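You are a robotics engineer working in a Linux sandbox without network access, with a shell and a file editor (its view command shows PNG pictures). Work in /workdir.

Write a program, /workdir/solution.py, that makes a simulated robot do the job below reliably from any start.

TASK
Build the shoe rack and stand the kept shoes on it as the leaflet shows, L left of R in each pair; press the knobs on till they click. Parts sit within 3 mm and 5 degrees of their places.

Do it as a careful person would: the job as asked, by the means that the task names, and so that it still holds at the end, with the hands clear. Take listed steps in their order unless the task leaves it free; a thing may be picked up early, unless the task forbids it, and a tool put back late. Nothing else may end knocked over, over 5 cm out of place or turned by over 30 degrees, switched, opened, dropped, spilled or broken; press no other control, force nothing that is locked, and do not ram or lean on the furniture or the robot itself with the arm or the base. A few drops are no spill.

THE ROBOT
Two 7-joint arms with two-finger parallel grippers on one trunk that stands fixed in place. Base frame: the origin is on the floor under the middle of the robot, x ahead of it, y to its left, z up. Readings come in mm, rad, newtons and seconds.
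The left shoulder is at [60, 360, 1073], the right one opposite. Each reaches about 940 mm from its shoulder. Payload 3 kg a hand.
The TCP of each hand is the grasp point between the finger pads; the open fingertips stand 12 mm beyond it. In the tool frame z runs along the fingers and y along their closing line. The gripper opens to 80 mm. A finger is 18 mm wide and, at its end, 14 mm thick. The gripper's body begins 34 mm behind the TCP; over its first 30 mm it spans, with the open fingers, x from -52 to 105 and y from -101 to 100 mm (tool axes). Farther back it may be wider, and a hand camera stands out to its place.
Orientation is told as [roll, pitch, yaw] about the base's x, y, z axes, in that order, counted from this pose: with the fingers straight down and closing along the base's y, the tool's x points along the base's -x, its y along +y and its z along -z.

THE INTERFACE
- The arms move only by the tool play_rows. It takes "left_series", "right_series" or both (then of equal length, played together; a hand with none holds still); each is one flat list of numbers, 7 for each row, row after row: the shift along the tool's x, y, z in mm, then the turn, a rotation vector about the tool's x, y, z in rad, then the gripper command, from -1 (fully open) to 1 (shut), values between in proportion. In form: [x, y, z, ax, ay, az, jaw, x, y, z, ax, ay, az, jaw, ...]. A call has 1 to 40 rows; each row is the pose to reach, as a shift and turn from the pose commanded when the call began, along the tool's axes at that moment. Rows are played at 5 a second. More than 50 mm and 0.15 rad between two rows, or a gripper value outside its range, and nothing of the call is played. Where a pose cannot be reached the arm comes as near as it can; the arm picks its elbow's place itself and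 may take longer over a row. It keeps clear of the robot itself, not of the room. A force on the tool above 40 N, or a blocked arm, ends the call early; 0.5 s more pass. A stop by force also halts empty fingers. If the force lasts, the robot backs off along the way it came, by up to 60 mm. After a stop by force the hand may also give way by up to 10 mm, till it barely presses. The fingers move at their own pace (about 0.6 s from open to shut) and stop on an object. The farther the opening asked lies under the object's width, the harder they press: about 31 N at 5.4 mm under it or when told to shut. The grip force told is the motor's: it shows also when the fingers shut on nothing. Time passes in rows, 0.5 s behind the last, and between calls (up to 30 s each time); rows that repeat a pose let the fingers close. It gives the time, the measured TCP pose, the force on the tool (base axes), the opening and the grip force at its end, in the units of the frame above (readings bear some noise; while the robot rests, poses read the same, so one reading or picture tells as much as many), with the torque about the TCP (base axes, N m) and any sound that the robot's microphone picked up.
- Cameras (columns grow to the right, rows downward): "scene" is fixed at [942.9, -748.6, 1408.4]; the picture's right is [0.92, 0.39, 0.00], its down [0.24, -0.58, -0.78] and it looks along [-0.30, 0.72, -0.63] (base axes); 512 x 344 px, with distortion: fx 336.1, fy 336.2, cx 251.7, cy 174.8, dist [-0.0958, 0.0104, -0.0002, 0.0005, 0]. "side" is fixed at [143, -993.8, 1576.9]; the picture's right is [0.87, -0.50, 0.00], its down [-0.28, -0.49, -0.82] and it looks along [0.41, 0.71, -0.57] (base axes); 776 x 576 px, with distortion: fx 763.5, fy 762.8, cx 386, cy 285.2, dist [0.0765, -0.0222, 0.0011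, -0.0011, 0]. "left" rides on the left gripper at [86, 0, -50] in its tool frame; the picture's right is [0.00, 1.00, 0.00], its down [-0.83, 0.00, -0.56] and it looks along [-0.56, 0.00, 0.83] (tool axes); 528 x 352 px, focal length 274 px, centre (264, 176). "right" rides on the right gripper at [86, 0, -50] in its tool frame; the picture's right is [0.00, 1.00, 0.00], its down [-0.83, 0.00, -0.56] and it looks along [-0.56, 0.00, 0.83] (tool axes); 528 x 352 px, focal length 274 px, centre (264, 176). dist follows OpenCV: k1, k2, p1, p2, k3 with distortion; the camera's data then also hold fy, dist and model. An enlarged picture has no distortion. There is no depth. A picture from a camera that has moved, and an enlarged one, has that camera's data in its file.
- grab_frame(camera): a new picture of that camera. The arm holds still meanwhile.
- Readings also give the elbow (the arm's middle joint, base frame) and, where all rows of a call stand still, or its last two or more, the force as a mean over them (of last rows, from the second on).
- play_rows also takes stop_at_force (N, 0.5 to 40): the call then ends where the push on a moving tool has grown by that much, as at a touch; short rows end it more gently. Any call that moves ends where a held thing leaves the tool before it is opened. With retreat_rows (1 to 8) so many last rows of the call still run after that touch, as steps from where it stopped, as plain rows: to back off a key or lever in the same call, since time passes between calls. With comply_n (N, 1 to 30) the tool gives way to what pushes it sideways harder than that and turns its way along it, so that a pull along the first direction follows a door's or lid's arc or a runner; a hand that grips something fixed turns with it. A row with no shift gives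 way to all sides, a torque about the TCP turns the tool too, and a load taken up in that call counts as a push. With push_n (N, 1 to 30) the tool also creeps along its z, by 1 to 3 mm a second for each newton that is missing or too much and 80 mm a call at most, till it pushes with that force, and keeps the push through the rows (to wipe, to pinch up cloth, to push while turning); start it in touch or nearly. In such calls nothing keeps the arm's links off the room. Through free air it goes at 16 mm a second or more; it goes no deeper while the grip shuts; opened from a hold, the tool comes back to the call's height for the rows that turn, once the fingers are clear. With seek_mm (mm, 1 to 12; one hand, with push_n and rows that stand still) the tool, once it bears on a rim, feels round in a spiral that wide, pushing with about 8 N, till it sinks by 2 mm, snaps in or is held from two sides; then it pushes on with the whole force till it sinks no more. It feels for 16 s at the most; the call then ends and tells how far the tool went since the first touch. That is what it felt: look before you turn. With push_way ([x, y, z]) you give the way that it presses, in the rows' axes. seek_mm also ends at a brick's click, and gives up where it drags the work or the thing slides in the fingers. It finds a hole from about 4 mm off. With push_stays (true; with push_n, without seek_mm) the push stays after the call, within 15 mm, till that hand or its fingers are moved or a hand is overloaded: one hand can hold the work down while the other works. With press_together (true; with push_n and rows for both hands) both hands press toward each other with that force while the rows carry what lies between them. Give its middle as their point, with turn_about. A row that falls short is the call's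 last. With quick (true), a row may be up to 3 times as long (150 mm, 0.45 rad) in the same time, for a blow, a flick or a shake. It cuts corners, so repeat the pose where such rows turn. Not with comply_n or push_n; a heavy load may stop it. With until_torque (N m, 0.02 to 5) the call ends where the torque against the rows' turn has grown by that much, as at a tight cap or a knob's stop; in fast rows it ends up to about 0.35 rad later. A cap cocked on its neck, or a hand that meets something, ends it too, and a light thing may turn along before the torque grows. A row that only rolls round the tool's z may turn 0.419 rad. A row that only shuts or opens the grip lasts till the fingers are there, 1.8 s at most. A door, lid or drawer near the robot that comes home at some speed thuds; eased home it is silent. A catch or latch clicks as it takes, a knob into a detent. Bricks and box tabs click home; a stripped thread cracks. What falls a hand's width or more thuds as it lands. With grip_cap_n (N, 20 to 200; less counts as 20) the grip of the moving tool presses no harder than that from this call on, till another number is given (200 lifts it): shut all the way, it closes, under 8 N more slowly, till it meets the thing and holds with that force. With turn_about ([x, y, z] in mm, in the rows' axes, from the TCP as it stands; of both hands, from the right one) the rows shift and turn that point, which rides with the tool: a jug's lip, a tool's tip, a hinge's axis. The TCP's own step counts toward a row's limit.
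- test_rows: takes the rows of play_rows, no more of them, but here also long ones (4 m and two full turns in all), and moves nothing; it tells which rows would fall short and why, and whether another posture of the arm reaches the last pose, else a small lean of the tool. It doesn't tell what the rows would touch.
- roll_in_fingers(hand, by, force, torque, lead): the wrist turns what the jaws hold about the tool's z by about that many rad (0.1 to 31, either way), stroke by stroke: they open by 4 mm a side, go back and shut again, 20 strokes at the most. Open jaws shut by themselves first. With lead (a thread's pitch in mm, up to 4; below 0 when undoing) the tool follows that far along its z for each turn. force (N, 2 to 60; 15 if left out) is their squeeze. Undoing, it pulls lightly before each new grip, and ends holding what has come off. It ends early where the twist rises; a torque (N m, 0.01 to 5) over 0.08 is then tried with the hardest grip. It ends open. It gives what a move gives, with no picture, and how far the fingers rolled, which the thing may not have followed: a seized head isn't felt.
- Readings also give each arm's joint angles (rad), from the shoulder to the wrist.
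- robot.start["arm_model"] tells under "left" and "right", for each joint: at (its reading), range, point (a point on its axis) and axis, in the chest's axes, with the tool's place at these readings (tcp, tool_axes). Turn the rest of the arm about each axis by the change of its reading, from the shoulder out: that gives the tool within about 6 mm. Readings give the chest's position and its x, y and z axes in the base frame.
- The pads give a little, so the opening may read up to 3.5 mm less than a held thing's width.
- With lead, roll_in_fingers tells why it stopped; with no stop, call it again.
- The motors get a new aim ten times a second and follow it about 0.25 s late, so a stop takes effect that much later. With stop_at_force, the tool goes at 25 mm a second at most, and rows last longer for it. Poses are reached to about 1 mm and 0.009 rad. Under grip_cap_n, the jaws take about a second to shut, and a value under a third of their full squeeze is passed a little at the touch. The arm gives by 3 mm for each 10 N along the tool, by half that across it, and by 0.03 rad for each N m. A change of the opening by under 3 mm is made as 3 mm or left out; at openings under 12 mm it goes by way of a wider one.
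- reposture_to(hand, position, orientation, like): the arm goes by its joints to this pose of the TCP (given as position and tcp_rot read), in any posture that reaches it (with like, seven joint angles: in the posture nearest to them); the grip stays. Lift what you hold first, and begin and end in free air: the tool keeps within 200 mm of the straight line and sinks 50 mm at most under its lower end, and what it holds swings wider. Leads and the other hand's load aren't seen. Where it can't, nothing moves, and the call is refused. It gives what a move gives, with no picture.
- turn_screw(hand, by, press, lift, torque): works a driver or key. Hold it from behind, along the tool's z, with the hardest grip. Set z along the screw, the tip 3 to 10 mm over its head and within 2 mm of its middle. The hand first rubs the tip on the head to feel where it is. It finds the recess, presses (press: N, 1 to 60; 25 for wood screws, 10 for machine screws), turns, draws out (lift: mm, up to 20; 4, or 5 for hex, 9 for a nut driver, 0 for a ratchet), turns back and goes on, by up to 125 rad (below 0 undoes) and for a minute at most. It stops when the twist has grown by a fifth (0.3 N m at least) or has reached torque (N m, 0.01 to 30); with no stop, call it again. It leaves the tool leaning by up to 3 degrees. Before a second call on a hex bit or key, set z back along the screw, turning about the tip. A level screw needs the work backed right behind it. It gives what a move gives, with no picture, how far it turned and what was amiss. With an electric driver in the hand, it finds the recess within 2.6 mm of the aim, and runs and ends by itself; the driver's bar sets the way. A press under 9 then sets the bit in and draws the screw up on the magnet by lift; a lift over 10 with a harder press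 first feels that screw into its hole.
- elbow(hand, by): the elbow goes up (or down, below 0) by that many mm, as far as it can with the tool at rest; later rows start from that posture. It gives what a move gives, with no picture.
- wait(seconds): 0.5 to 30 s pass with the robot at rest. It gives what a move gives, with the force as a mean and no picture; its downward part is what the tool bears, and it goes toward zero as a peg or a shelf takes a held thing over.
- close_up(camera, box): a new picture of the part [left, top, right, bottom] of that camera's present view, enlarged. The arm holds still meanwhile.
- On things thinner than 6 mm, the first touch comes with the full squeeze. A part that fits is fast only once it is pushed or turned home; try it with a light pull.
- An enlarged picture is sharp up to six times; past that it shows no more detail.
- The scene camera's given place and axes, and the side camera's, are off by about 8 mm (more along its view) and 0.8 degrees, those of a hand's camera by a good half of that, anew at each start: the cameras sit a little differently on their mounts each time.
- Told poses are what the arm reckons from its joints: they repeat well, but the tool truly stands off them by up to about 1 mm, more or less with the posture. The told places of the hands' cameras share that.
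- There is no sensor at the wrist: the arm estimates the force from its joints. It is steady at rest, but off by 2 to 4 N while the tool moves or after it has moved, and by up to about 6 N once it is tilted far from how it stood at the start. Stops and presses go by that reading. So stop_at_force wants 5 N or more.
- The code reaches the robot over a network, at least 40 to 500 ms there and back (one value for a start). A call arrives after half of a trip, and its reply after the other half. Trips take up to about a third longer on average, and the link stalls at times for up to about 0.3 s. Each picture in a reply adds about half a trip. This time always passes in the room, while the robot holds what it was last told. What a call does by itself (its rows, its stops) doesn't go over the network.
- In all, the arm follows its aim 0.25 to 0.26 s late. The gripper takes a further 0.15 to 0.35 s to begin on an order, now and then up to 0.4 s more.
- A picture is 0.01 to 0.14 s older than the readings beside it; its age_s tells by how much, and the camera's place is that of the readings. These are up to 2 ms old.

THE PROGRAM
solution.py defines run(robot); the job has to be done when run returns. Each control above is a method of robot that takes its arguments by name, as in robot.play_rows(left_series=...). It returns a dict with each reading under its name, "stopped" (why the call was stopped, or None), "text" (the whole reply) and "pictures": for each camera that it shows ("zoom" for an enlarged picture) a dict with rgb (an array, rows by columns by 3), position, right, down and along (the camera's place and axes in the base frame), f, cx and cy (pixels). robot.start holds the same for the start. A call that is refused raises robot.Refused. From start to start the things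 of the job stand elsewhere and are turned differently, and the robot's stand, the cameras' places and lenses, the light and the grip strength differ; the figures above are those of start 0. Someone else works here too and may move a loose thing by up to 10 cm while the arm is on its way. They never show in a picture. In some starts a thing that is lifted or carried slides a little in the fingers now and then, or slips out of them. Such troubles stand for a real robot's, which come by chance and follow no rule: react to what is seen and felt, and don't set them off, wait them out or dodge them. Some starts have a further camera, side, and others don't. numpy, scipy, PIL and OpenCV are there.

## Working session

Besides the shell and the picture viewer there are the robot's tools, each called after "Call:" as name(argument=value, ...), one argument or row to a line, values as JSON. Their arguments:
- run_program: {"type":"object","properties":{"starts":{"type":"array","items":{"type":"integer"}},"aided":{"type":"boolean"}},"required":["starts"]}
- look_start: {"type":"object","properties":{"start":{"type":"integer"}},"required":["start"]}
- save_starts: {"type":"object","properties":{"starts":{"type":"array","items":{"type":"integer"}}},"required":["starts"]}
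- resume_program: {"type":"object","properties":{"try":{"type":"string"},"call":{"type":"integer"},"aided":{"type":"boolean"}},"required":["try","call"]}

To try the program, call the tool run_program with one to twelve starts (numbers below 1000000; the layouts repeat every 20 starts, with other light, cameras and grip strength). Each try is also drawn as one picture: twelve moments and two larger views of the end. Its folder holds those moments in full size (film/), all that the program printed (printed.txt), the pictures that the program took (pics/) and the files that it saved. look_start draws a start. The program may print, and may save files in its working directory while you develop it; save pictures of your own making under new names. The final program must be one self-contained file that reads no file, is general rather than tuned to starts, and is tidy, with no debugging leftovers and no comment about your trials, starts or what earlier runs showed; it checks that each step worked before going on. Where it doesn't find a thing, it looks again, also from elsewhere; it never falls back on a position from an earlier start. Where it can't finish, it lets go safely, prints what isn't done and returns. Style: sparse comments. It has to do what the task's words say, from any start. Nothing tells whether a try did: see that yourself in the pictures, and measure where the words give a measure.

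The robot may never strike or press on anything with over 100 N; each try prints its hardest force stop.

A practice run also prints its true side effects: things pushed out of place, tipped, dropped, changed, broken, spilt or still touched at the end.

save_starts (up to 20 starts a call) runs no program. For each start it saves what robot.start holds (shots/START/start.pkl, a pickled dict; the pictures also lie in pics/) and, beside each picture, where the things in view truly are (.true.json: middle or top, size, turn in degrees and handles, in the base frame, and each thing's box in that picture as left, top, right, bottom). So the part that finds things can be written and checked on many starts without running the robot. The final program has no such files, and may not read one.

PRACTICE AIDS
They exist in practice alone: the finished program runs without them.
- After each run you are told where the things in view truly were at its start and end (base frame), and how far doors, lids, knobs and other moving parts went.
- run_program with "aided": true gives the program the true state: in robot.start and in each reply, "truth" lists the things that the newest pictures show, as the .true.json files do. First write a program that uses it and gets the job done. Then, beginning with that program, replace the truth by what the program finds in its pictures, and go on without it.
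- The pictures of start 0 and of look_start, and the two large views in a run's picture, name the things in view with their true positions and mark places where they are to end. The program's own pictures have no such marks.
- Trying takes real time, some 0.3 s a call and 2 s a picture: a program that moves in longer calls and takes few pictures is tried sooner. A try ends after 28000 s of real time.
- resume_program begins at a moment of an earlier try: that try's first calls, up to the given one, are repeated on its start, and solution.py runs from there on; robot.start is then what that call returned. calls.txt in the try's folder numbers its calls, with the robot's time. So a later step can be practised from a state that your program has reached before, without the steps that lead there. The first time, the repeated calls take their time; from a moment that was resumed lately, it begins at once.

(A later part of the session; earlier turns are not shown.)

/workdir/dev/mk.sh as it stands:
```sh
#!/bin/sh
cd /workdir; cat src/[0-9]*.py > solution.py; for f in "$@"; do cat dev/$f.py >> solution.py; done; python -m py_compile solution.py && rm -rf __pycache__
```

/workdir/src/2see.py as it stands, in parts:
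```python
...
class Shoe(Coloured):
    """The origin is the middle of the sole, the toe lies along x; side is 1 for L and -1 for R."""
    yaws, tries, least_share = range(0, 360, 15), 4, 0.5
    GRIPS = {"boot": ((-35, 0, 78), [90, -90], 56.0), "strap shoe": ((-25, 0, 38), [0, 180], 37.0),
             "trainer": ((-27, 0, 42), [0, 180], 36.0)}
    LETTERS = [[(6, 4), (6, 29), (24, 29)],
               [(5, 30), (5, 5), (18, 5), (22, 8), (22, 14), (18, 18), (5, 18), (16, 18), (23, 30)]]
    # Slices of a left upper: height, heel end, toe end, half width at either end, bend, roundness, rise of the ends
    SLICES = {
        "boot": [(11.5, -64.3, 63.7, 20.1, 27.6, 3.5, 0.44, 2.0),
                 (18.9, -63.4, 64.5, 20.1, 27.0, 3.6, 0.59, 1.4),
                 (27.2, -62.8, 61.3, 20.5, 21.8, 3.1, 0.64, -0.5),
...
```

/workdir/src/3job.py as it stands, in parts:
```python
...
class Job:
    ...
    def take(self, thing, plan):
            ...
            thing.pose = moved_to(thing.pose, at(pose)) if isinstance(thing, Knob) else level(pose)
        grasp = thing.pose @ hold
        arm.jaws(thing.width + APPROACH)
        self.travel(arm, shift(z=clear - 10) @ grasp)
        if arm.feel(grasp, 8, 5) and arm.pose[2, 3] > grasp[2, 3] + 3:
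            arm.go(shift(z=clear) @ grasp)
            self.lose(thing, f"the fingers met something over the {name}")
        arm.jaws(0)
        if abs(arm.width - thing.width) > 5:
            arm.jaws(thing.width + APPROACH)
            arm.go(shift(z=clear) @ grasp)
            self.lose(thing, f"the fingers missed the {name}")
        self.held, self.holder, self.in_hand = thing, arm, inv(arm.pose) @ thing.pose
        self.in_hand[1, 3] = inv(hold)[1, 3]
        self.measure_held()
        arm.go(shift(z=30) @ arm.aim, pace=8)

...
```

```bash
cd /workdir; head -26 runs/011_start1/log.txt; grep -h jaws runs/011*/log.txt; grep -h spot_rack runs/011*/log.txt
```

```text
  16 fit0 spot_rack base [10] s0.89 [ 2.8  1.3 -0.3] [-0.   0.1  0.5] err [0.3 0.5] z -0.5 yaw 0.5 tilt 0.1/0
  16 fit1 spot_rack-measure_rack base [10] s0.88 [ 2.8  1.3 -0.3] [-0.1  0.1  0.5] err [0.3 0.5] z -0.6 yaw 0.5 tilt 0.2/0
  20 fit2 find-notice boot L [12] s0.56 [-0.4  0.9 -0. ] [ 0.   0.  -0.6] err [-1.1  1.2] z -0.0 yaw 2.4 tilt 0.0/0
  20 fit3 find-notice boot R [12] s0.78 [-0.5 -0.7 -0.2] [ 0.   0.1 -3.3] err [-1.2 -0.4] z -0.2 yaw -0.3 tilt 0.1/0
  21 fit4 find-notice boot L [13] s0.82 [ 0.2 -0.4 -0.1] [-0.   0.1  3.7] err [-1.6 -0.2] z -0.1 yaw -0.3 tilt 0.1/0
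  21 fit5 find-notice boot R [13] s0.61 [ 0.2 -2.9 -0.1] [-0.  0.  0.] err [-1.6 -2.7] z -0.1 yaw -4.0 tilt 0.1/0
  22 fit6 find-notice strap shoe L [14] s0.74 [-2.5  0.7 -0. ] [0.  0.  2.8] err [-1.5  0.5] z -0.0 yaw -0.2 tilt 0.0/0
  22 fit7 find-notice strap shoe R [14] s0.58 [1.1 0.1 0. ] [ 0.  -0.   0.7] err [ 2.  -0.1] z 0.0 yaw -2.3 tilt 0.0/0
  23 fit8 find-notice strap shoe L [15] s0.53 [ 0.1  0.9 -0.1] [0.  0.  1.1] err [-0.9  1.6] z -0.1 yaw 3.1 tilt 0.0/0
  23 fit9 find-notice strap shoe R [15] s0.74 [-0.4 -1.1 -0.2] [ 0.   0.1 -1.8] err [-1.4 -0.5] z -0.2 yaw 0.2 tilt 0.1/0
  24 fit10 find-notice trainer L [16] s0.68 [-0.1  1.1  0. ] [-0.  -0.  -4.4] err [-1.6  0.4] z 0.0 yaw -0.4 tilt 0.0/0
  24 fit11 find-notice trainer R [16] s0.48 [-0.7 -0.7 -0. ] [-0.   0.  -6.8] err [-2.2 -1.4] z -0.0 yaw -2.8 tilt 0.0/0
  26 fit12 take boot L [17] s0.83 [ 0.9 -0.  -0.1] [ 0.   0.  -0.4] err [-0.7 -0.2] z -0.2 yaw -0.7 tilt 0.0/0
  26 fit13 take boot R [17] s0.62 [ 1.  -1.9  0. ] [ 0.  -0.  -3.8] err [-0.5 -2. ] z -0.1 yaw -4.2 tilt 0.0/0
  28 fit14 take boot L [17, 18] s0.82 [-0.1  0.1  0.2] [0.  0.  0.1] err [-0.9 -0.1] z -0.0 yaw -0.7 tilt 0.0/0
  28 fit15 take boot R [17, 18] s0.58 [-0.3 -1.4 -0. ] [ 0.   0.  -3.5] err [-0.9 -1.6] z -0.2 yaw -4.2 tilt 0.0/0
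  31 take-feel right [649.0, -348.0, 822.1] [ 0. -0. 93.] F [-0.9, -2.3, 1.8] w 71.8 0.2   t37
  32 take-jaws right [648.0, -348.1, 824.3] [ 0.  0. 93.] F [-5.8, -0.4, 8.0] w 48.4 35.5   t39
  34 PRINT the fingers missed the boot L
  37 fit16 find-notice boot L [20] s0.56 [ 0.3  1.7 -0. ] [ 0.  -0.  -0.7] err [-0.8  0.9] z -0.0 yaw 2.3 tilt 0.0/0
  37 fit17 find-notice boot R [20] s0.80 [ 0.1  0.1 -0.2] [ 0.   0.1 -3.3] err [-0.9 -0.7] z -0.2 yaw -0.3 tilt 0.1/0
  38 fit18 find-notice boot L [21] s0.83 [ 0.   1.  -0.1] [-0.   0.1  3.9] err [-1.9 -0.5] z -0.1 yaw -0.1 tilt 0.1/0
  38 fit19 find-notice boot R [21] s0.60 [ 0.1 -1.6 -0.2] [-0.1  0.1  0.3] err [-1.8 -3. ] z -0.2 yaw -3.7 tilt 0.1/0
  39 fit20 find-notice strap shoe L [22] s0.78 [-2.3  1.2  0. ] [0.  0.  2.7] err [-1.4  0.1] z 0.0 yaw -0.3 tilt 0.0/0
  39 fit21 find-notice strap shoe R [22] s0.54 [-2.1  0.4  0. ] [0.  0.  1.4] err [-1.2 -0.7] z 0.0 yaw -1.6 tilt 0.0/0
  40 fit22 find-notice strap shoe L [23] s0.52 [-0.8  1.3 -0.1] [0. 0. 1.] err [-0.8  1.3] z -0.1 yaw 3.0 tilt 0.0/0
  32 take-jaws right [648.0, -348.1, 824.3] [ 0.  0. 93.] F [-5.8, -0.4, 8.0] w 48.4 35.5   t39
  49 take-jaws right [646.5, -348.4, 822.7] [-0.  0. 94.] F [-0.5, -1.3, 4.3] w 48.1 34.5   t68
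  66 take-jaws right [644.1, -348.2, 823.8] [-0.  0. 94.] F [-3.6, -1.8, 6.0] w 48.9 30.9   t97
  32 take-jaws right [690.9, -304.6, 822.6] [ -0. -14.  94.] F [-1.7, 1.8, 5.5] w 49.0 22.3   t44
  49 take-jaws right [688.2, -305.0, 822.2] [ -0. -14.  94.] F [-0.6, 0.7, 5.0] w 49.3 21.9   t76
  66 take-jaws right [686.0, -305.4, 821.9] [ -0. -14.  95.] F [-1.7, 2.2, 3.2] w 49.0 22.2   t106
  32 take-jaws right [600.0, -403.7, 823.0] [ 0. -0. 95.] F [-3.6, -2.0, 3.0] w 48.0 37.5   t42
  49 take-jaws right [599.3, -404.1, 822.6] [ 0.  0. 95.] F [-1.8, -0.8, 0.0] w 47.9 35.9   t72
  66 take-jaws right [597.9, -404.5, 823.8] [ 0. -0. 96.] F [-6.8, -0.6, 5.2] w 48.4 35.2   t102
  33 take-jaws right [551.1, -299.7, 823.5] [-0.  0. 92.] F [-1.1, -1.5, 4.2] w 48.2 29.5   t48
  51 take-jaws right [548.9, -300.1, 823.1] [-1. -0. 92.] F [-3.6, -0.7, 4.9] w 48.2 25.5   t82
  69 take-jaws right [546.1, -299.9, 824.2] [ 0. -0. 92.] F [-6.0, 0.2, 8.3] w 48.2 29.7   t116
  16 fit0 spot_rack base [10] s0.89 [ 2.8  1.3 -0.3] [-0.   0.1  0.5] err [0.3 0.5] z -0.5 yaw 0.5 tilt 0.1/0
  16 fit1 spot_rack-measure_rack base [10] s0.88 [ 2.8  1.3 -0.3] [-0.1  0.1  0.5] err [0.3 0.5] z -0.6 yaw 0.5 tilt 0.2/0
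  16 fit0 spot_rack base [10] s0.90 [ 2.7 -1.2 -1.2] [-0.   0.   0.8] err [0.2 0.2] z -1.4 yaw -0.2 tilt 0.0/0
  16 fit1 spot_rack-measure_rack base [10] s0.90 [ 2.2 -1.3 -0.4] [0.  0.2 0.8] err [-0.3  0.1] z -0.6 yaw -0.2 tilt 0.2/0
  16 fit0 spot_rack base [10] s0.86 [ 1.7  1.9 -1.8] [ 0.  -0.   0.2] err [-1.4 -0.1] z -2.1 yaw -0.3 tilt 0.0/0
  16 fit1 spot_rack-measure_rack base [10] s0.82 [ 1.3  2.  -0.8] [-0.   0.1  0.1] err [-1.9 -0.1] z -1.1 yaw -0.4 tilt 0.1/0
  16 fit0 spot_rack base [10] s0.75 [ 2.9  2.3 -1.7] [ 0.1 -0.  -0.9] err [-0.7 -0.7] z -2.0 yaw 0.1 tilt 0.1/0
  16 fit1 spot_rack-measure_rack base [10] s0.75 [ 2.8  2.3 -1.6] [ 0.1 -0.  -0.9] err [-0.7 -0.7] z -1.8 yaw 0.1 tilt 0.1/0
```

```bash
cd /workdir; sed -i 's/((-35, 0, 78), \[90, -90\], 56.0)/((-33, 0, 80), [90, -90], 48.0)/' src/2see.py; sed -i 's/if abs(arm.width - thing.width) > 5:/if abs(arm.width - thing.width) > 0.25 * thing.width:/' src/3job.py; dev/mk.sh dbg
```

```text
(no output)
```

Call:
run_program(
  starts=[1,6,13],
  aided=true,
)

```text
start 1: the program ran to its end; ended at 206 s after 110 calls; force stops 0; side effects: rack post0 is still touched; picture: runs/012_start1/film.png
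truly, at the start (base frame, mm): shoe rack base middle [656.0, 51.0, 757.0], turned -90.0 degrees; slatted rack shelf middle [629.0, 494.0, 751.0], turned 124.0 degrees; rack post middle [487.0, 262.0, 823.0], turned -89.0 degrees; rack post middle [562.0, 263.0, 823.0], turned -89.0 degrees; rack post middle [637.0, 265.0, 823.0], turned -89.0 degrees; rack post middle [712.0, 266.0, 823.0], turned -89.0 degrees; toddler boot middle [685.0, -346.0, 784.0], turned -86.0 degrees; toddler boot middle [523.0, -179.0, 784.0], turned -93.0 degrees; toddler strap shoe middle [523.0, -263.0, 767.0], turned -87.0 degrees; toddler strap shoe middle [685.0, -179.0, 767.0], turned -92.0 degrees; toddler trainer middle [523.0, -346.0, 774.0], turned -94.0 degrees; toddler trainer middle [685.0, -262.0, 774.0], turned -88.0 degrees; rack knob middle [499.0, 97.0, 756.0], turned 81.0 degrees; rack knob middle [491.0, 43.0, 756.0], turned 81.0 degrees; rack knob middle [483.0, -10.0, 756.0], turned 81.0 degrees; rack knob middle [475.0, -63.0, 756.0], turned 81.0 degrees
truly, at the end (base frame, mm): shoe rack base middle [656.0, 51.0, 757.0], turned -90.0 degrees; slatted rack shelf middle [629.0, 494.0, 751.0], turned 124.0 degrees; rack post middle [724.0, -93.0, 875.0], turned -89.0 degrees; rack post middle [562.0, 263.0, 823.0], turned -89.0 degrees; rack post middle [637.0, 265.0, 823.0], turned -89.0 degrees; rack post middle [712.0, 266.0, 823.0], turned -89.0 degrees; toddler boot middle [654.0, 81.0, 801.0], turned -89.0 degrees; toddler boot middle [654.0, 19.0, 801.0], turned -90.0 degrees; toddler strap shoe middle [523.0, -263.0, 767.0], turned -87.0 degrees; toddler strap shoe middle [685.0, -179.0, 767.0], turned -92.0 degrees; toddler trainer middle [523.0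, -346.0, 774.0], turned -94.0 degrees; toddler trainer middle [685.0, -262.0, 774.0], turned -88.0 degrees; rack knob middle [499.0, 97.0, 756.0], turned 81.0 degrees; rack knob middle [491.0, 43.0, 756.0], turned 81.0 degrees; rack knob middle [483.0, -10.0, 756.0], turned 81.0 degrees; rack knob middle [475.0, -63.0, 756.0], turned 81.0 degrees
the post did not go into its socket
the post did not go into its socket
the post did not go into its socket

start 6: the program ran to its end; ended at 584 s after 363 calls; force stops 0; side effects: rack post2 is still touched; picture: runs/012_start6/film.png
truly, at the start (base frame, mm): shoe rack base middle [586.0, 100.0, 757.0], turned -91.0 degrees; slatted rack shelf middle [521.0, 493.0, 751.0], turned -100.0 degrees; rack post middle [417.0, 333.0, 823.0], turned -94.0 degrees; rack post middle [492.0, 329.0, 823.0], turned -94.0 degrees; rack post middle [567.0, 324.0, 823.0], turned -94.0 degrees; rack post middle [642.0, 320.0, 823.0], turned -94.0 degrees; toddler boot middle [587.0, -299.0, 784.0], turned -88.0 degrees; toddler boot middle [430.0, -127.0, 784.0], turned -95.0 degrees; toddler strap shoe middle [427.0, -211.0, 767.0], turned -89.0 degrees; toddler strap shoe middle [592.0, -132.0, 767.0], turned -94.0 degrees; toddler trainer middle [425.0, -294.0, 774.0], turned -96.0 degrees; toddler trainer middle [589.0, -215.0, 774.0], turned -90.0 degrees; rack knob middle [430.0, 200.0, 756.0], turned 81.0 degrees; rack knob middle [422.0, 146.0, 756.0], turned 81.0 degrees; rack knob middle [414.0, 93.0, 756.0], turned 81.0 degrees; rack knob middle [405.0, 40.0, 756.0], turned 81.0 degrees
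truly, at the end (base frame, mm): shoe rack base middle [586.0, 100.0, 757.0], turned -91.0 degrees; slatted rack shelf middle [521.0, 493.0, 751.0], turned -100.0 degrees; rack post middle [651.0, -48.0, 835.0], turned -92.0 degrees; rack post middle [656.0, 246.0, 835.0], turned -92.0 degrees; rack post middle [515.0, -48.0, 874.0], turned -92.0 degrees; rack post middle [642.0, 320.0, 823.0], turned -94.0 degrees; toddler boot middle [587.0, 131.0, 801.0], turned -90.0 degrees; toddler boot middle [585.0, 67.0, 801.0], turned -91.0 degrees; toddler strap shoe middle [427.0, -211.0, 767.0], turned -89.0 degrees; toddler strap shoe middle [592.0, -132.0, 767.0], turned -94.0 degrees; toddler trainer middle [425.0, -294.0, 774.0], turned -96.0 degrees; toddler trainer middle [589.0, -215.0, 774.0], turned -90.0 degrees; rack knob middle [430.0, 200.0, 756.0], turned 81.0 degrees; rack knob middle [422.0, 146.0, 756.0], turned 81.0 degrees; rack knob middle [414.0, 93.0, 756.0], turned 81.0 degrees; rack knob middle [405.0, 40.0, 756.0], turned 81.0 degrees
the post did not go into its socket
off post 0.6973684210526315 2.3606590772767313 1.2486899576295825
the post did not go into its socket
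the post did not go into its socket
the post did not go into its socket

start 13: the program ran to its end; ended at 208 s after 109 calls; force stops 0; side effects: rack post0 is still touched; picture: runs/012_start13/film.png
truly, at the start (base frame, mm): shoe rack base middle [703.0, 109.0, 757.0], turned -94.0 degrees; slatted rack shelf middle [699.0, 513.0, 751.0], turned -86.0 degrees; rack post middle [559.0, 325.0, 823.0], turned -92.0 degrees; rack post middle [634.0, 323.0, 823.0], turned -92.0 degrees; rack post middle [709.0, 320.0, 823.0], turned -92.0 degrees; rack post middle [784.0, 318.0, 823.0], turned -92.0 degrees; toddler boot middle [727.0, -303.0, 784.0], turned -85.0 degrees; toddler boot middle [563.0, -139.0, 784.0], turned -92.0 degrees; toddler strap shoe middle [564.0, -223.0, 767.0], turned -86.0 degrees; toddler strap shoe middle [725.0, -136.0, 767.0], turned -91.0 degrees; toddler trainer middle [565.0, -306.0, 774.0], turned -93.0 degrees; toddler trainer middle [726.0, -219.0, 774.0], turned -87.0 degrees; rack knob middle [523.0, 181.0, 756.0], turned 87.0 degrees; rack knob middle [520.0, 127.0, 756.0], turned 87.0 degrees; rack knob middle [518.0, 73.0, 756.0], turned 87.0 degrees; rack knob middle [515.0, 19.0, 756.0], turned 87.0 degrees
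truly, at the end (base frame, mm): shoe rack base middle [703.0, 109.0, 757.0], turned -94.0 degrees; slatted rack shelf middle [699.0, 513.0, 751.0], turned -86.0 degrees; rack post middle [764.0, -43.0, 874.0], turned -95.0 degrees; rack post middle [634.0, 323.0, 823.0], turned -92.0 degrees; rack post middle [709.0, 320.0, 823.0], turned -92.0 degrees; rack post middle [784.0, 318.0, 823.0], turned -92.0 degrees; toddler boot middle [705.0, 140.0, 801.0], turned -93.0 degrees; toddler boot middle [700.0, 78.0, 801.0], turned -95.0 degrees; toddler strap shoe middle [564.0, -223.0, 767.0], turned -86.0 degrees; toddler strap shoe middle [725.0, -136.0, 767.0], turned -91.0 degrees; toddler trainer middle [565.0, -306.0, 774.0], turned -93.0 degrees; toddler trainer middle [726.0, -219.0, 774.0], turned -87.0 degrees; rack knob middle [523.0, 181.0, 756.0], turned 87.0 degrees; rack knob middle [520.0, 127.0, 756.0], turned 87.0 degrees; rack knob middle [518.0, 73.0, 756.0], turned 87.0 degrees; rack knob middle [515.0, 19.0, 756.0], turned 87.0 degrees
the post did not go into its socket
the post did not go into its socket
the post did not go into its socket
```

```bash
cd /workdir; grep -v notice runs/012_start1/log.txt | tail -n +7 | cut -c1-150; grep -A1 -B3 fit_post-lower runs/012_start6/log.txt| head -5; grep  lower runs/012_start{6,13}/log.txt | cut -c18-130
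```

```text
  31 take-feel right [652.0, -348.1, 824.3] [-0.  0. 93.] F [-0.2, 0.5, -0.3] w 63.7 0.0   t37
  32 take-jaws right [651.6, -348.3, 824.6] [ 0.  0. 93.] F [0.2, -0.6, 2.2] w 47.3 34.4   t39
  33 fit16 take-measure_held boot L [19] s0.29 [ 1.  -0.   0.5] [-0.1 -2.8  0.8] err [-0.7  1.4] z -0.4 yaw -1.5 tilt 2.8/1
  36 fit17 spot_rack-measure_rack base [20] s0.90 [-2.1 -0.8 -1.5] [ 0.   0.2 -0.2] err [-1.8 -0.3] z -1.8 yaw 0.4 tilt 0.2/0
  38 fit18 stand_shoe-measure_held boot L [21] s0.35 [ 1.1 -0.   0.6] [-0.  -3.1  0.1] err [-0.2  1.6] z -0.3 yaw -1.0 tilt 3.2/1
  40 lower-feel right [621.4, 81.5, 841.8] [-0.  0. 90.] F [-1.0, -1.3, -0.1] w 47.3 34.3 stopped in row 7 (right hand): the force on the tool changed
  44 fit19 spot_rack-measure_rack base [22] s0.79 [ 0.4 -0.1 -1.2] [0.1 0.2 0.1] err [-1.4 -0.3] z -1.5 yaw 0.4 tilt 0.2/0
  45 fit20 inspect boot L [23] s0.88 [-1.6 -0.5  0.2] [ 0.  -0.1  0.4] err [-1.2  0.6] z -0.4 yaw -0.2 tilt 0.2/0
  53 fit29 take boot L [29] s0.60 [ 0.8  1.3 -0.1] [ 0.  -0.   2.4] err [-0.2  0.9] z -0.3 yaw 2.1 tilt 0.0/0
  53 fit30 take boot R [29] s0.83 [ 0.8 -0.3 -0. ] [0.  0.  0.3] err [-0.2 -0.8] z -0.2 yaw -0.1 tilt 0.0/0
  55 fit31 take boot L [29, 30] s0.61 [-0.5  2.2 -0.2] [0.  0.  2.8] err [-0.5  1.5] z -0.4 yaw 2.7 tilt 0.0/0
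  55 fit32 take boot R [29, 30] s0.85 [-0.2  0.1  0.1] [0. 0. 0.] err [-0.5 -0.6] z -0.1 yaw -0.0 tilt 0.0/0
  58 take-feel right [489.7, -178.5, 824.1] [ 0.  0. 87.] F [0.2, -0.3, 2.3] w 63.7 0.1   t89
  59 take-jaws right [489.4, -178.1, 824.5] [ 0.  0. 87.] F [0.0, 0.0, 3.1] w 47.3 33.7   t91
  60 fit33 take-measure_held boot R [31] s0.37 [ 4.2 -0.  -0.6] [ 0.1 -5.7  0.2] err [-0.7 -0.9] z 0.9 yaw -0.3 tilt 5.7/1
  63 fit34 spot_rack-measure_rack base [32] s0.83 [-0.3 -0.1 -1.4] [ 0.1  0.  -0.1] err [-1.6 -0.4] z -1.7 yaw 0.3 tilt 0.1/0
  65 fit35 stand_shoe-measure_held boot R [33] s0.34 [ 0.5 -0.2 -0.8] [ 0.4 -1.7  0.4] err [-0.6 -0.3] z 1.6 yaw -0.5 tilt 1.6/0
  67 lower-feel right [622.1, 18.6, 841.9] [ 0.  0. 90.] F [-1.4, -1.2, 1.4] w 47.3 33.5 stopped in row 7 (right hand): the force on the tool changed 
  71 fit36 spot_rack-measure_rack base [34] s0.72 [ 0.2  0.2 -1.1] [0.1 0.  0.1] err [-1.4 -0.2] z -1.4 yaw 0.4 tilt 0.1/0
  72 fit37 inspect boot R [35] s0.73 [-1.1 -1.2 -0.1] [-0.  -0.1  0.3] err [-0.4 -0.9] z -0.7 yaw 0.7 tilt 0.0/0
  78 fit44 take post [37] s0.93 [-0.8 -0.6  0.1] [ 0.  -0.  -1.7] err [-0.6 -2.4] z -0.0 yaw 0.2 tilt 0.0/0
  80 fit45 take post [37, 38] s0.93 [-0.   0.1  0. ] [ 0.  0. -0.] err [-0.7 -2.3] z 0.0 yaw 0.2 tilt 0.0/0
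  83 take-feel right [486.4, 259.7, 870.0] [ 0.  0. 91.] F [0.6, -0.1, 1.4] w 33.8 0.0   t146
  84 take-jaws right [486.4, 259.7, 870.1] [ 0.  0. 91.] F [0.7, -0.1, 1.4] w 17.2 36.8   t148
  85 fit46 take-measure_held post [39] s0.89 [0.5 0.2 0.5] [ 0.3 -0.5  0.2] err [-1.  -1.4] z -0.5 yaw -0.0 tilt 0.6/0
  88 fit47 spot_rack-measure_rack base [40] s0.73 [-0.3 -0.5 -1. ] [ 0.4 -0.   0.1] err [-1.8 -0.6] z -1.2 yaw 0.5 tilt 0.4/0
  91 fit48 line_up-measure_held post [42] s0.80 [-2.7  0.3  0.3] [-0.2  3.8  0.3] err [-0.6 -2.7] z -1.3 yaw -0.7 tilt 3.8/1
  91 fit49 line_up-measure_rack base [41] s1.00 [ 0.9  1.2 -0. ] [ 0. -0. -0.] err [-0.9  0.6] z -1.3 yaw 0.5 tilt 0.4/0
  93 lower-feel right [725.4, -97.2, 897.5] [ 0. -3. 91.] F [-1.6, -0.5, 1.1] w 17.2 36.8 stopped in row 4 (right hand): the force on the tool changed
  94 PRINT the post did not go into its socket
  96 fit50 spot_rack-measure_rack base [43] s0.73 [-0.8 -1.5 -1.1] [ 0.1  0.1 -0.1] err [-1.7 -1. ] z -1.4 yaw 0.3 tilt 0.2/0
  99 fit51 line_up-measure_held post [45] s0.89 [ 3.3 -0.1  1.5] [-0.2 -4.  -0.1] err [-1.2 -2.4] z 0.2 yaw -0.6 tilt 4.1/3
  99 fit52 line_up-measure_rack base [44] s1.00 [ 1.4  1.2 -0.1] [0. 0. 0.] err [-0.3  0.2] z -1.4 yaw 0.3 tilt 0.2/0
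 101 lower-feel right [725.7, -94.3, 898.6] [ 0.  1. 91.] F [0.7, -0.2, -0.4] w 17.2 37.2 stopped in row 4 (right hand): the force on the tool changed
 102 PRINT the post did not go into its socket
 104 fit53 spot_rack-measure_rack base [46] s0.74 [-1.6 -1.2 -0.9] [ 0.3 -0.1  0.1] err [-1.9 -0.9] z -1.2 yaw 0.4 tilt 0.3/0
 107 fit54 line_up-measure_held post [48] s0.82 [-2.4 -0.1  3.6] [-0.3  4.  -0.2] err [-0.4 -2.5] z 0.1 yaw -0.4 tilt 4.1/1
 107 fit55 line_up-measure_rack base [47] s1.00 [ 1.1  1.  -0. ] [ 0. -0. -0.] err [-0.8  0.2] z -1.2 yaw 0.4 tilt 0.3/0
 109 lower-feel right [725.4, -97.2, 902.8] [-0. -3. 90.] F [-0.6, -1.2, 1.1] w 16.9 37.2 stopped in row 5 (right hand): the force on the tool changed
 110 PRINT the post did not go into its socket
og.txt:  41 lower-feel right [553.5, 131.3, 845.5] [ 0. -0. 89.] F [0.4, 0.2, -0.2] w 46.8 28.0 stopped in row 7 
og.txt:  69 lower-feel right [551.5, 67.7, 845.7] [ 0. -0. 89.] F [-1.5, -0.3, 0.8] w 47.2 25.7 stopped in row 6 
og.txt: 141 lower-feel left [650.9, -50.8, 893.7] [ -0.   1. -92.] F [2.2, -0.4, 0.5] w 17.3 30.6 stopped in row 
og.txt: 196 lower-feel left [650.8, -50.8, 880.0] [  0.   1. -92.] F [0.3, -0.1, 8.2] w 17.3 31.3   t323
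og.txt: 225 lower-feel left [654.1, 244.1, 880.7] [  0.   1. -92.] F [1.9, -2.3, -0.3] w 17.3 31.5   t384
og.txt: 300 lower-feel left [517.2, -49.5, 894.0] [ -1.   1. -92.] F [3.1, -0.7, -1.2] w 17.3 30.7 stopped in row
og.txt: 348 lower-feel left [521.1, -48.7, 898.2] [ -0.   0. -91.] F [-0.1, 0.2, -0.6] w 17.3 31.0 stopped in row
og.txt: 362 lower-feel left [516.9, -50.6, 896.1] [  0.   1. -92.] F [-0.5, 0.5, -1.6] w 17.3 30.7 stopped in row
log.txt:  40 lower-feel right [670.5, 142.7, 842.9] [ -0. -14.  86.] F [-1.1, 1.1, 3.8] w 48.0 19.1 stopped in ro
log.txt:  67 lower-feel right [666.0, 80.7, 842.0] [-1. -0. 85.] F [0.1, 1.4, 2.8] w 48.4 19.8 stopped in row 7 (
log.txt:  92 lower-feel left [766.1, -43.8, 897.1] [ -0. -10.  -4.] F [0.7, 1.1, 0.9] w 17.4 23.9 stopped in row 
log.txt: 100 lower-feel left [768.1, -43.2, 897.1] [  0. -10.  -5.] F [-0.4, 1.1, 0.7] w 17.4 24.2 stopped in row
log.txt: 108 lower-feel left [768.3, -42.9, 896.7] [ -1. -10.  -5.] F [0.0, 0.6, 1.1] w 17.4 24.2 stopped in row 
```

```bash
cd /workdir && cat src/1core.py
```

```text
"""Builds the toddler shoe rack and stands the shoes on it, in the leaflet's order.

Lengths are in mm and poses are 4 x 4 matrices in the base frame.
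"""
import collections
import copy
import functools
import itertools

import cv2
import numpy as np
from numpy.linalg import inv, norm
from scipy.ndimage import map_coordinates
from scipy.optimize import least_squares
from scipy.spatial import KDTree
from scipy.spatial.transform import Rotation

TABLE = 740.0
OPEN = 80.0


# ---------------------------------------------------------------- geometry

def rigid(at=(0, 0, 0), turn=(0, 0, 0)):
    pose = np.eye(4)
    pose[:3, :3] = cv2.Rodrigues(np.array(turn, float))[0]
    pose[:3, 3] = at
    return pose


def shift(x=0.0, y=0.0, z=0.0):
    return rigid((x, y, z))


def turn(roll=0.0, pitch=0.0, yaw=0.0):
    pose = np.eye(4)
    pose[:3, :3] = Rotation.from_euler("xyz", [roll, pitch, yaw], degrees=True).as_matrix()
    return pose


def put(pose, points):
    return np.asarray(points, float) @ pose[:3, :3].T + pose[:3, 3]


def at(pose):
    return pose[:3, 3].copy()


def moved_to(pose, place):
    return rigid(np.asarray(place) - at(pose)) @ pose


def at_height(pose, z):
    return shift(z=z - pose[2, 3]) @ pose


def rotvec(pose):
    return Rotation.from_matrix(pose[:3, :3]).as_rotvec()


def heading(pose):
    return np.degrees(np.arctan2(pose[1, 0] - pose[0, 1], pose[0, 0] + pose[1, 1]))


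def lean(pose):
    return np.degrees(np.arccos(np.clip(pose[2, 2], -1, 1)))


def level(pose):
    return moved_to(turn(yaw=heading(pose)), at(pose))


def wrap(degrees, middle=0.0):
    return (degrees - middle + 180) % 360 - 180 + middle


def apart(a, b):
    """Distance and angle (degrees) between two poses."""
    return norm(at(a) - at(b)), np.degrees(norm(rotvec(inv(a) @ b)))


def corners(xs, ys, zs):
    return np.array(list(itertools.product(xs, ys, zs)), float)


def ring(radius, z, count=24):
    a = np.linspace(0, 2 * np.pi, count, endpoint=False)
    return np.c_[radius * np.cos(a), radius * np.sin(a), np.full(count, float(z))]


DOWN = turn(pitch=180)
MOUNT = shift(86, 0, -50) @ turn(pitch=-34.26) @ turn(yaw=90)


def hand(place, yaw=0.0, pitch=0.0, roll=0.0):
    return rigid(place) @ turn(roll, pitch, yaw) @ DOWN


# ---------------------------------------------------------------- pictures

def fill(shape, groups):
    """Mask of the convex hulls of groups of pixels."""
    mask = np.zeros(shape, np.uint8)
    for pixels in groups:
        cv2.fillConvexPoly(mask, cv2.convexHull(np.int32(np.clip(pixels, -9000, 9000).round())), 1)
    return mask


class View:
    """A picture of a hand camera, with the pose of its tool."""

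    def __init__(self, picture, mount, width):
        told = np.eye(4)
        axes = np.transpose([picture["right"], picture["down"], picture["along"]])
        told[:3, :3] = Rotation.from_matrix(axes).as_matrix()
        told[:3, 3] = picture["position"]
        self.tool = told @ inv(MOUNT)
        self.camera = self.tool @ mount
        self.inverse = inv(self.camera)
        self.width = width
        self.f = picture["f"]
        self.centre = np.array([picture["cx"], picture["cy"]]) - 0.5
        self.rgb = cv2.GaussianBlur(np.asarray(picture["rgb"], np.float32), (0, 0), 0.7)
        self.grey = self.rgb.mean(2)
        self.size = np.array(self.grey.shape[::-1])
        self.scene = {}
        self.images = {}

    def scale(self, place):
        """Pixels to the millimetre at a place."""
        return self.f / max(put(self.inverse, place)[2], 60.0)

    def pixels(self, points):
        seen = put(self.inverse, points)
        return self.f * seen[..., :2] / np.maximum(seen[..., 2:], 1.0) + self.centre

    def on_plane(self, pixels, z):
        flat = (np.asarray(pixels, float) - self.centre) / self.f
        rays = flat @ self.camera[:3, :2].T + self.camera[:3, 2]
        return at(self.camera) + rays * (z - self.camera[2, 3]) / np.minimum(rays[..., 2:], -0.02)

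    def inside(self, pixels, margin=3):
        return ((pixels > margin) & (pixels < self.size - 1 - margin)).all(-1)

    def cover(self, solids):
        """Mask of what convex solids, each given by its corners, cover."""
        return fill(self.grey.shape, map(self.pixels, solids))

    def fingers(self):
        solids = []
        for side in (1, -1):
            y = side * (self.width / 2 + np.array([-1.0, 15.5, 7.0, 17.0, 18.0, 29.0]))
            solids.append(corners((-10, 10), y[:2], (-6, 12.5)))
            solids.append(np.r_[corners((-10, 10), y[2:4], [-4]), corners((-12, 12), y[4:], [-19])])
            solids.append(corners((-12, 12), y[4:], (-19, -36)))
        return cv2.dilate(self.cover(put(self.tool, solid) for solid in solids), np.ones((7, 7), np.uint8))

    def shows(self, pixels):
        return self.inside(pixels, 5) & (sample(self.fingers, pixels) == 0)


def sample(image, pixels):
    return map_coordinates(image, np.moveaxis(pixels[..., ::-1], -1, 0), order=1, mode="nearest")


def edge(start, end, brighter, count, signed=1):
    """Points on a straight edge: place, direction, the way to its brighter side, and if that is sure."""
    places = np.linspace(start, end, count)
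    along = (places[-1] - places[0]) / norm(places[-1] - places[0])
    return np.c_[places, np.tile([*along, *brighter, signed], (count, 1))]


def across(view, pose, edges):
    """For each edge point, the direction in the picture that leads over the edge to its brighter side."""
    here = view.pixels(put(pose, edges[:, :3]))
    along = view.pixels(put(pose, edges[:, :3] + 0.1 * edges[:, 3:6])) - here
    normal = along[:, ::-1] * [1, -1] / (norm(along, axis=1, keepdims=True) + 1e-9)
    brighter = view.pixels(put(pose, edges[:, :3] + 0.1 * edges[:, 6:9])) - here
    return normal * np.sign((brighter * normal).sum(1, keepdims=True))


def find_edges(view, image, pose, edges, reach, contrast):
    """The strongest rise near each edge point: the points that have one, its pixels, the normals."""
    here, normal = view.pixels(put(pose, edges[:, :3])), across(view, pose, edges)
    along = normal[:, ::-1] * [1, -1]
    offsets = np.arange(-reach - 1.5, reach + 1.51, 0.5)
    line = here[:, None] + offsets[:, None] * normal[:, None]
    profile = sum(sample(image, line + k * along[:, None]) for k in (-1, 0, 1)) / 3
    step = (profile[:, 4:] + profile[:, 3:-1] - profile[:, 1:-3] - profile[:, :-4]) / 3
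    step = np.where(edges[:, 9:] > 0, step, abs(step))
    best = step.argmax(1)
    k = best.clip(1, step.shape[1] - 2)
    a, b, c = (step[np.arange(len(k)), k + d] for d in (-1, 0, 1))
    offset = offsets[k + 2] + 0.25 * (a - c) / np.minimum(a - 2 * b + c, -1e-6)
    found = here + offset[:, None] * normal
    good = (best == k) & (b > contrast) & view.inside(found)
    return edges[good, :3], found[good], normal[good]


def edge_misfit(view, pose, match):
    points, found, normal = match
    return ((view.pixels(put(pose, points)) - found) * normal).sum(1)


def adjust(pose, misfit, scale, prior, spread):
    """The pose that makes a misfit small, outliers apart, and keeps near a prior (mm, degrees)."""
    spread = np.r_[spread[:3], np.radians(spread[3:])]
    change = inv(prior) @ pose

    def trial(x):
        return prior @ rigid(x[:3] * spread[:3], x[3:] * spread[3:])

    def cost(x):
        r = misfit(trial(x)) / scale
        return np.r_[np.sign(r) * np.sqrt(np.log1p(r * r)), x]

    start = np.r_[at(change), rotvec(change)] / spread
    return trial(start + least_squares(lambda x: cost(start + x), np.zeros(6), max_nfev=15).x)


def pad_edges(width):
    """The outlines of the black finger pads, in the tool frame."""
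    edges = []
    for side in (1, -1):
        inner, front, top = side * (width / 2 + np.array([2.0, 9.42, 8.03]))
        edges += [edge((8.74, front, -4.2), (8.74, front, 9.5), (0, side, 0), 30),
                  edge((7.3, top, -5.08), (-7.3, top, -5.08), (0, side, 0), 25),
                  edge((8.17, inner, 11.0), (8.17, top, 11.0), (0, 0, 1), 10),
                  edge((-9.49, inner, -4.35), (-9.49, top - side, -4.35), (-1, 0, 0), 10),
                  edge((8.17, inner, -4.35), (8.17, top - side, -4.35), (0, 0, 1), 10, signed=0)]
    return np.vstack(edges)


def rough_mount(view):
    """Where the camera sits, to a millimetre or two, from the dark pads on the white fingers."""
    half = view.width / 2
    dark = np.r_[corners([8.7], half + np.array([3, 8.2]), (-3, 1, 5, 9.5)),
                 corners((-7, -2, 4), half + np.array([3, 6.8]), [-4.8])]
    light = np.r_[corners([8.7], half + np.array([10.6, 12.6]), (-3, 1, 5, 9)),
                  corners((-7, -2, 4), [half + 9.5], [-5.5])]
    steps = np.arange(-18, 18.1, 1.0)
    offsets = corners(steps, steps, steps)

    def shade(points):
        both = np.r_[points, points * [1, -1, 1]]
        return np.log(8 + sample(view.grey, view.pixels(put(view.tool, both - offsets[:, None]))))

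    pads = shade(dark)
    score = shade(light).mean(1) - pads.mean(1) - 0.5 * pads.std(1)
    return rigid(offsets[score.argmax()]) @ inv(view.tool) @ view.camera


def fit_mount(views, mount):
    def tool(view, trial):
        return view.camera @ inv(trial)

    prior = moved_to(MOUNT, at(mount))
    for reach in (16, 8, 4, 3):
        matches = [find_edges(v, v.grey, tool(v, mount), pad_edges(v.width), reach, 1.5) for v in views]

        def misfit(trial):
            return np.concatenate([edge_misfit(v, tool(v, trial), m) for v, m in zip(views, matches)])

        mount = adjust(mount, misfit, reach / 8, prior, (3, 3, 3, 0.3, 0.3, 0.3))
    shown = sum(v.inside(v.pixels(put(tool(v, mount), pad_edges(v.width)[:, :3]))).sum() for v in views)
    return mount, (abs(misfit(mount)) < 0.7).sum() / max(shown, 100)


# ---------------------------------------------------------------- arms

class Trouble(Exception):
    """A step did not go as it should."""


class Arm:
    def __init__(self, robot, name):
        self.robot, self.name = robot, name
        self.side = 1 if name == "left" else -1
        self.reply = robot.start
        self.shoulder = np.add(robot.start["chest position"], robot.start["arm_model"][name]["point"][0])
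        self.mount = MOUNT
        self.opening = OPEN
        self.aim = self.pose
        self.aim_readings = 1

    def read(self, what):
        return np.array(self.reply[f"{self.name}_{what}"], float)

    @property
    def pose(self):
        return rigid(self.read("position")) @ turn(*np.degrees(self.read("tcp_rot"))) @ DOWN

    @property
    def width(self):
        return float(self.read("gripper_width"))

    def bearing(self, place):
        return np.degrees(np.arctan2(place[1] - self.shoulder[1], place[0] - self.shoulder[0]))

    def twist(self, pose):
        """How far the last joint stands from the middle of its range, in degrees."""
        return wrap(heading(pose @ DOWN) - self.bearing(at(pose)) + 45 * self.side)

    def stretch(self, pose):
        """Distance from the shoulder to the wrist."""
        x, y, z = put(inv(pose), self.shoulder)
        return np.hypot(np.hypot(x, y) - 88, z + 207)

    def within_reach(self, pose):
        """The pose, shifted along the arm if it lies too far out or too near."""
        out = (at(pose) - self.shoulder) * [1, 1, 0]
        by = max(330 - norm(out), 0) - 1.1 * max(self.stretch(pose) - 708, 0)
        return rigid(by * out / norm(out)) @ pose

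    def between(self, a, b, pace):
        """Poses from a to b, eased at both ends, turning the way that the wrist can."""
        yaws = [self.twist(p) + self.bearing(at(p)) - 45 * self.side for p in (a, b)]
        tilts = [rotvec(turn(yaw=-y) @ p @ DOWN) for y, p in zip(yaws, (a, b))]
        angle = np.radians(abs(yaws[1] - yaws[0])) + norm(tilts[1] - tilts[0])
        count = int(max(norm(at(b) - at(a)) / pace, angle / 0.11)) + 1
        steps = np.r_[0.3, 0.7, np.ones(count - 1), 0.6, 0.2] if count > 1 and pace > 8 else np.ones(count)
        return [rigid(at(a) + s * (at(b) - at(a))) @ turn(yaw=yaws[0] + s * (yaws[1] - yaws[0]))
                @ rigid(turn=tilts[0] + s * (tilts[1] - tilts[0])) @ DOWN
                for s in np.cumsum(steps) / steps.sum()]

    def series(self, poses):
        steps = [inv(self.aim) @ pose for pose in poses]
        rows = [[*at(step), *rotvec(step), 1 - 2 * self.opening / OPEN] for step in steps]
        return {f"{self.name}_series": np.round(rows, 5).ravel().tolist()}

    def play(self, poses, **options):
        """Moves through the poses; returns why it was stopped, if it was."""
        while poses:
            count = 1
            while count < min(40, len(poses)) and apart(self.aim, poses[count])[1] < 125:
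                count += 1
            self.reply = self.robot.play_rows(**self.series(poses[:count]), **options)
            self.follow(poses[count - 1], self.reply["stopped"] or "push_n" in options or "comply_n" in options)
            if self.reply["stopped"]:
                return self.reply["stopped"]
            poses = poses[count:]
        return None

    def follow(self, aim, anew):
        """Keeps track of the commanded pose, about which the reached poses scatter."""
        distance, angle = apart(aim, self.pose)
        self.aim_readings = 1 if anew or distance > 3 or angle > 1.5 else min(self.aim_readings + 1, 8)
        error = inv(aim) @ self.pose
        self.aim = aim @ rigid(at(error) / self.aim_readings, rotvec(error) / self.aim_readings)

    def route(self, goals, pace):
        poses = [self.aim]
        for goal in goals:
            if apart(poses[-1], goal)[1] < 0.12:
                goal = moved_to(poses[-1], at(goal))
            poses += self.between(poses[-1], goal, pace)
        return poses[1:]

    def go(self, *goals, pace=45.0, opening=None):
        if opening is not None:
            self.opening = opening
        poses = self.route(goals, pace)
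        stopped = self.play(poses + poses[-1:] * 2)
        distance, angle = apart(self.pose, goals[-1])
        if stopped or distance > 6 or angle > 3:
            raise Trouble(stopped or f"the {self.name} arm fell short")

    def feel(self, goal, force=6.0, pace=3.0):
        """Moves slowly to a goal; tells whether it touched something on the way."""
        return bool(self.play(self.route([goal], pace), stop_at_force=force))

    def jaws(self, opening):
        self.opening = float(np.clip(opening, 0, OPEN))
        self.play([self.aim] * 5)

    def can_reach(self, *goals):
        poses = self.route(goals, 400.0)
        poses = poses[::-1][::len(poses) // 40 + 1][::-1]
        return "would fall short" not in self.robot.test_rows(**self.series(poses))["text"]

    def look(self, points=None, margin=0.12):
        """A picture, enlarged round the points if any are given."""
        if points is None:
            picture = self.robot.grab_frame(camera=self.name)["pictures"][self.name]
            return View(picture, self.mount, self.width)
        whole = self.robot.start["pictures"][self.name]
        size = np.array(whole["rgb"].shape[1::-1], float)
        seen = put(inv(self.pose @ self.mount), points)
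        pixels = whole["f"] * seen[:, :2] / np.maximum(seen[:, 2:], 1.0) + [whole["cx"], whole["cy"]]
        low, high = pixels.min(0).clip(0, size), pixels.max(0).clip(0, size)
        half = size / 2 * np.clip(((high - low) / size).max() * (1 + 2 * margin), 1 / 6, 1)
        middle = np.clip((low + high) / 2, half, size - half)
        box = np.r_[middle - half, middle + half].round().tolist()
        return View(self.robot.close_up(camera=self.name, box=box)["pictures"]["zoom"], self.mount, self.width)

    def calibrate(self):
        """Finds how the camera sits on the hand, from the fingers that it sees."""
        self.mount = rough_mount(self.look())
        pad = corners((-11, 11), (38, 56), (-8, 14))
        views = [self.look(put(self.pose, pad * [1, side, 1]), 0.05) for side in (1, -1)]
        self.jaws(14)
        views.append(self.look(put(self.pose, corners((-11, 11), (-22, 22), (-8, 14))), 0.05))
        self.jaws(OPEN)
        self.mount, share = fit_mount(views, self.mount)
        return share > 0.5
```

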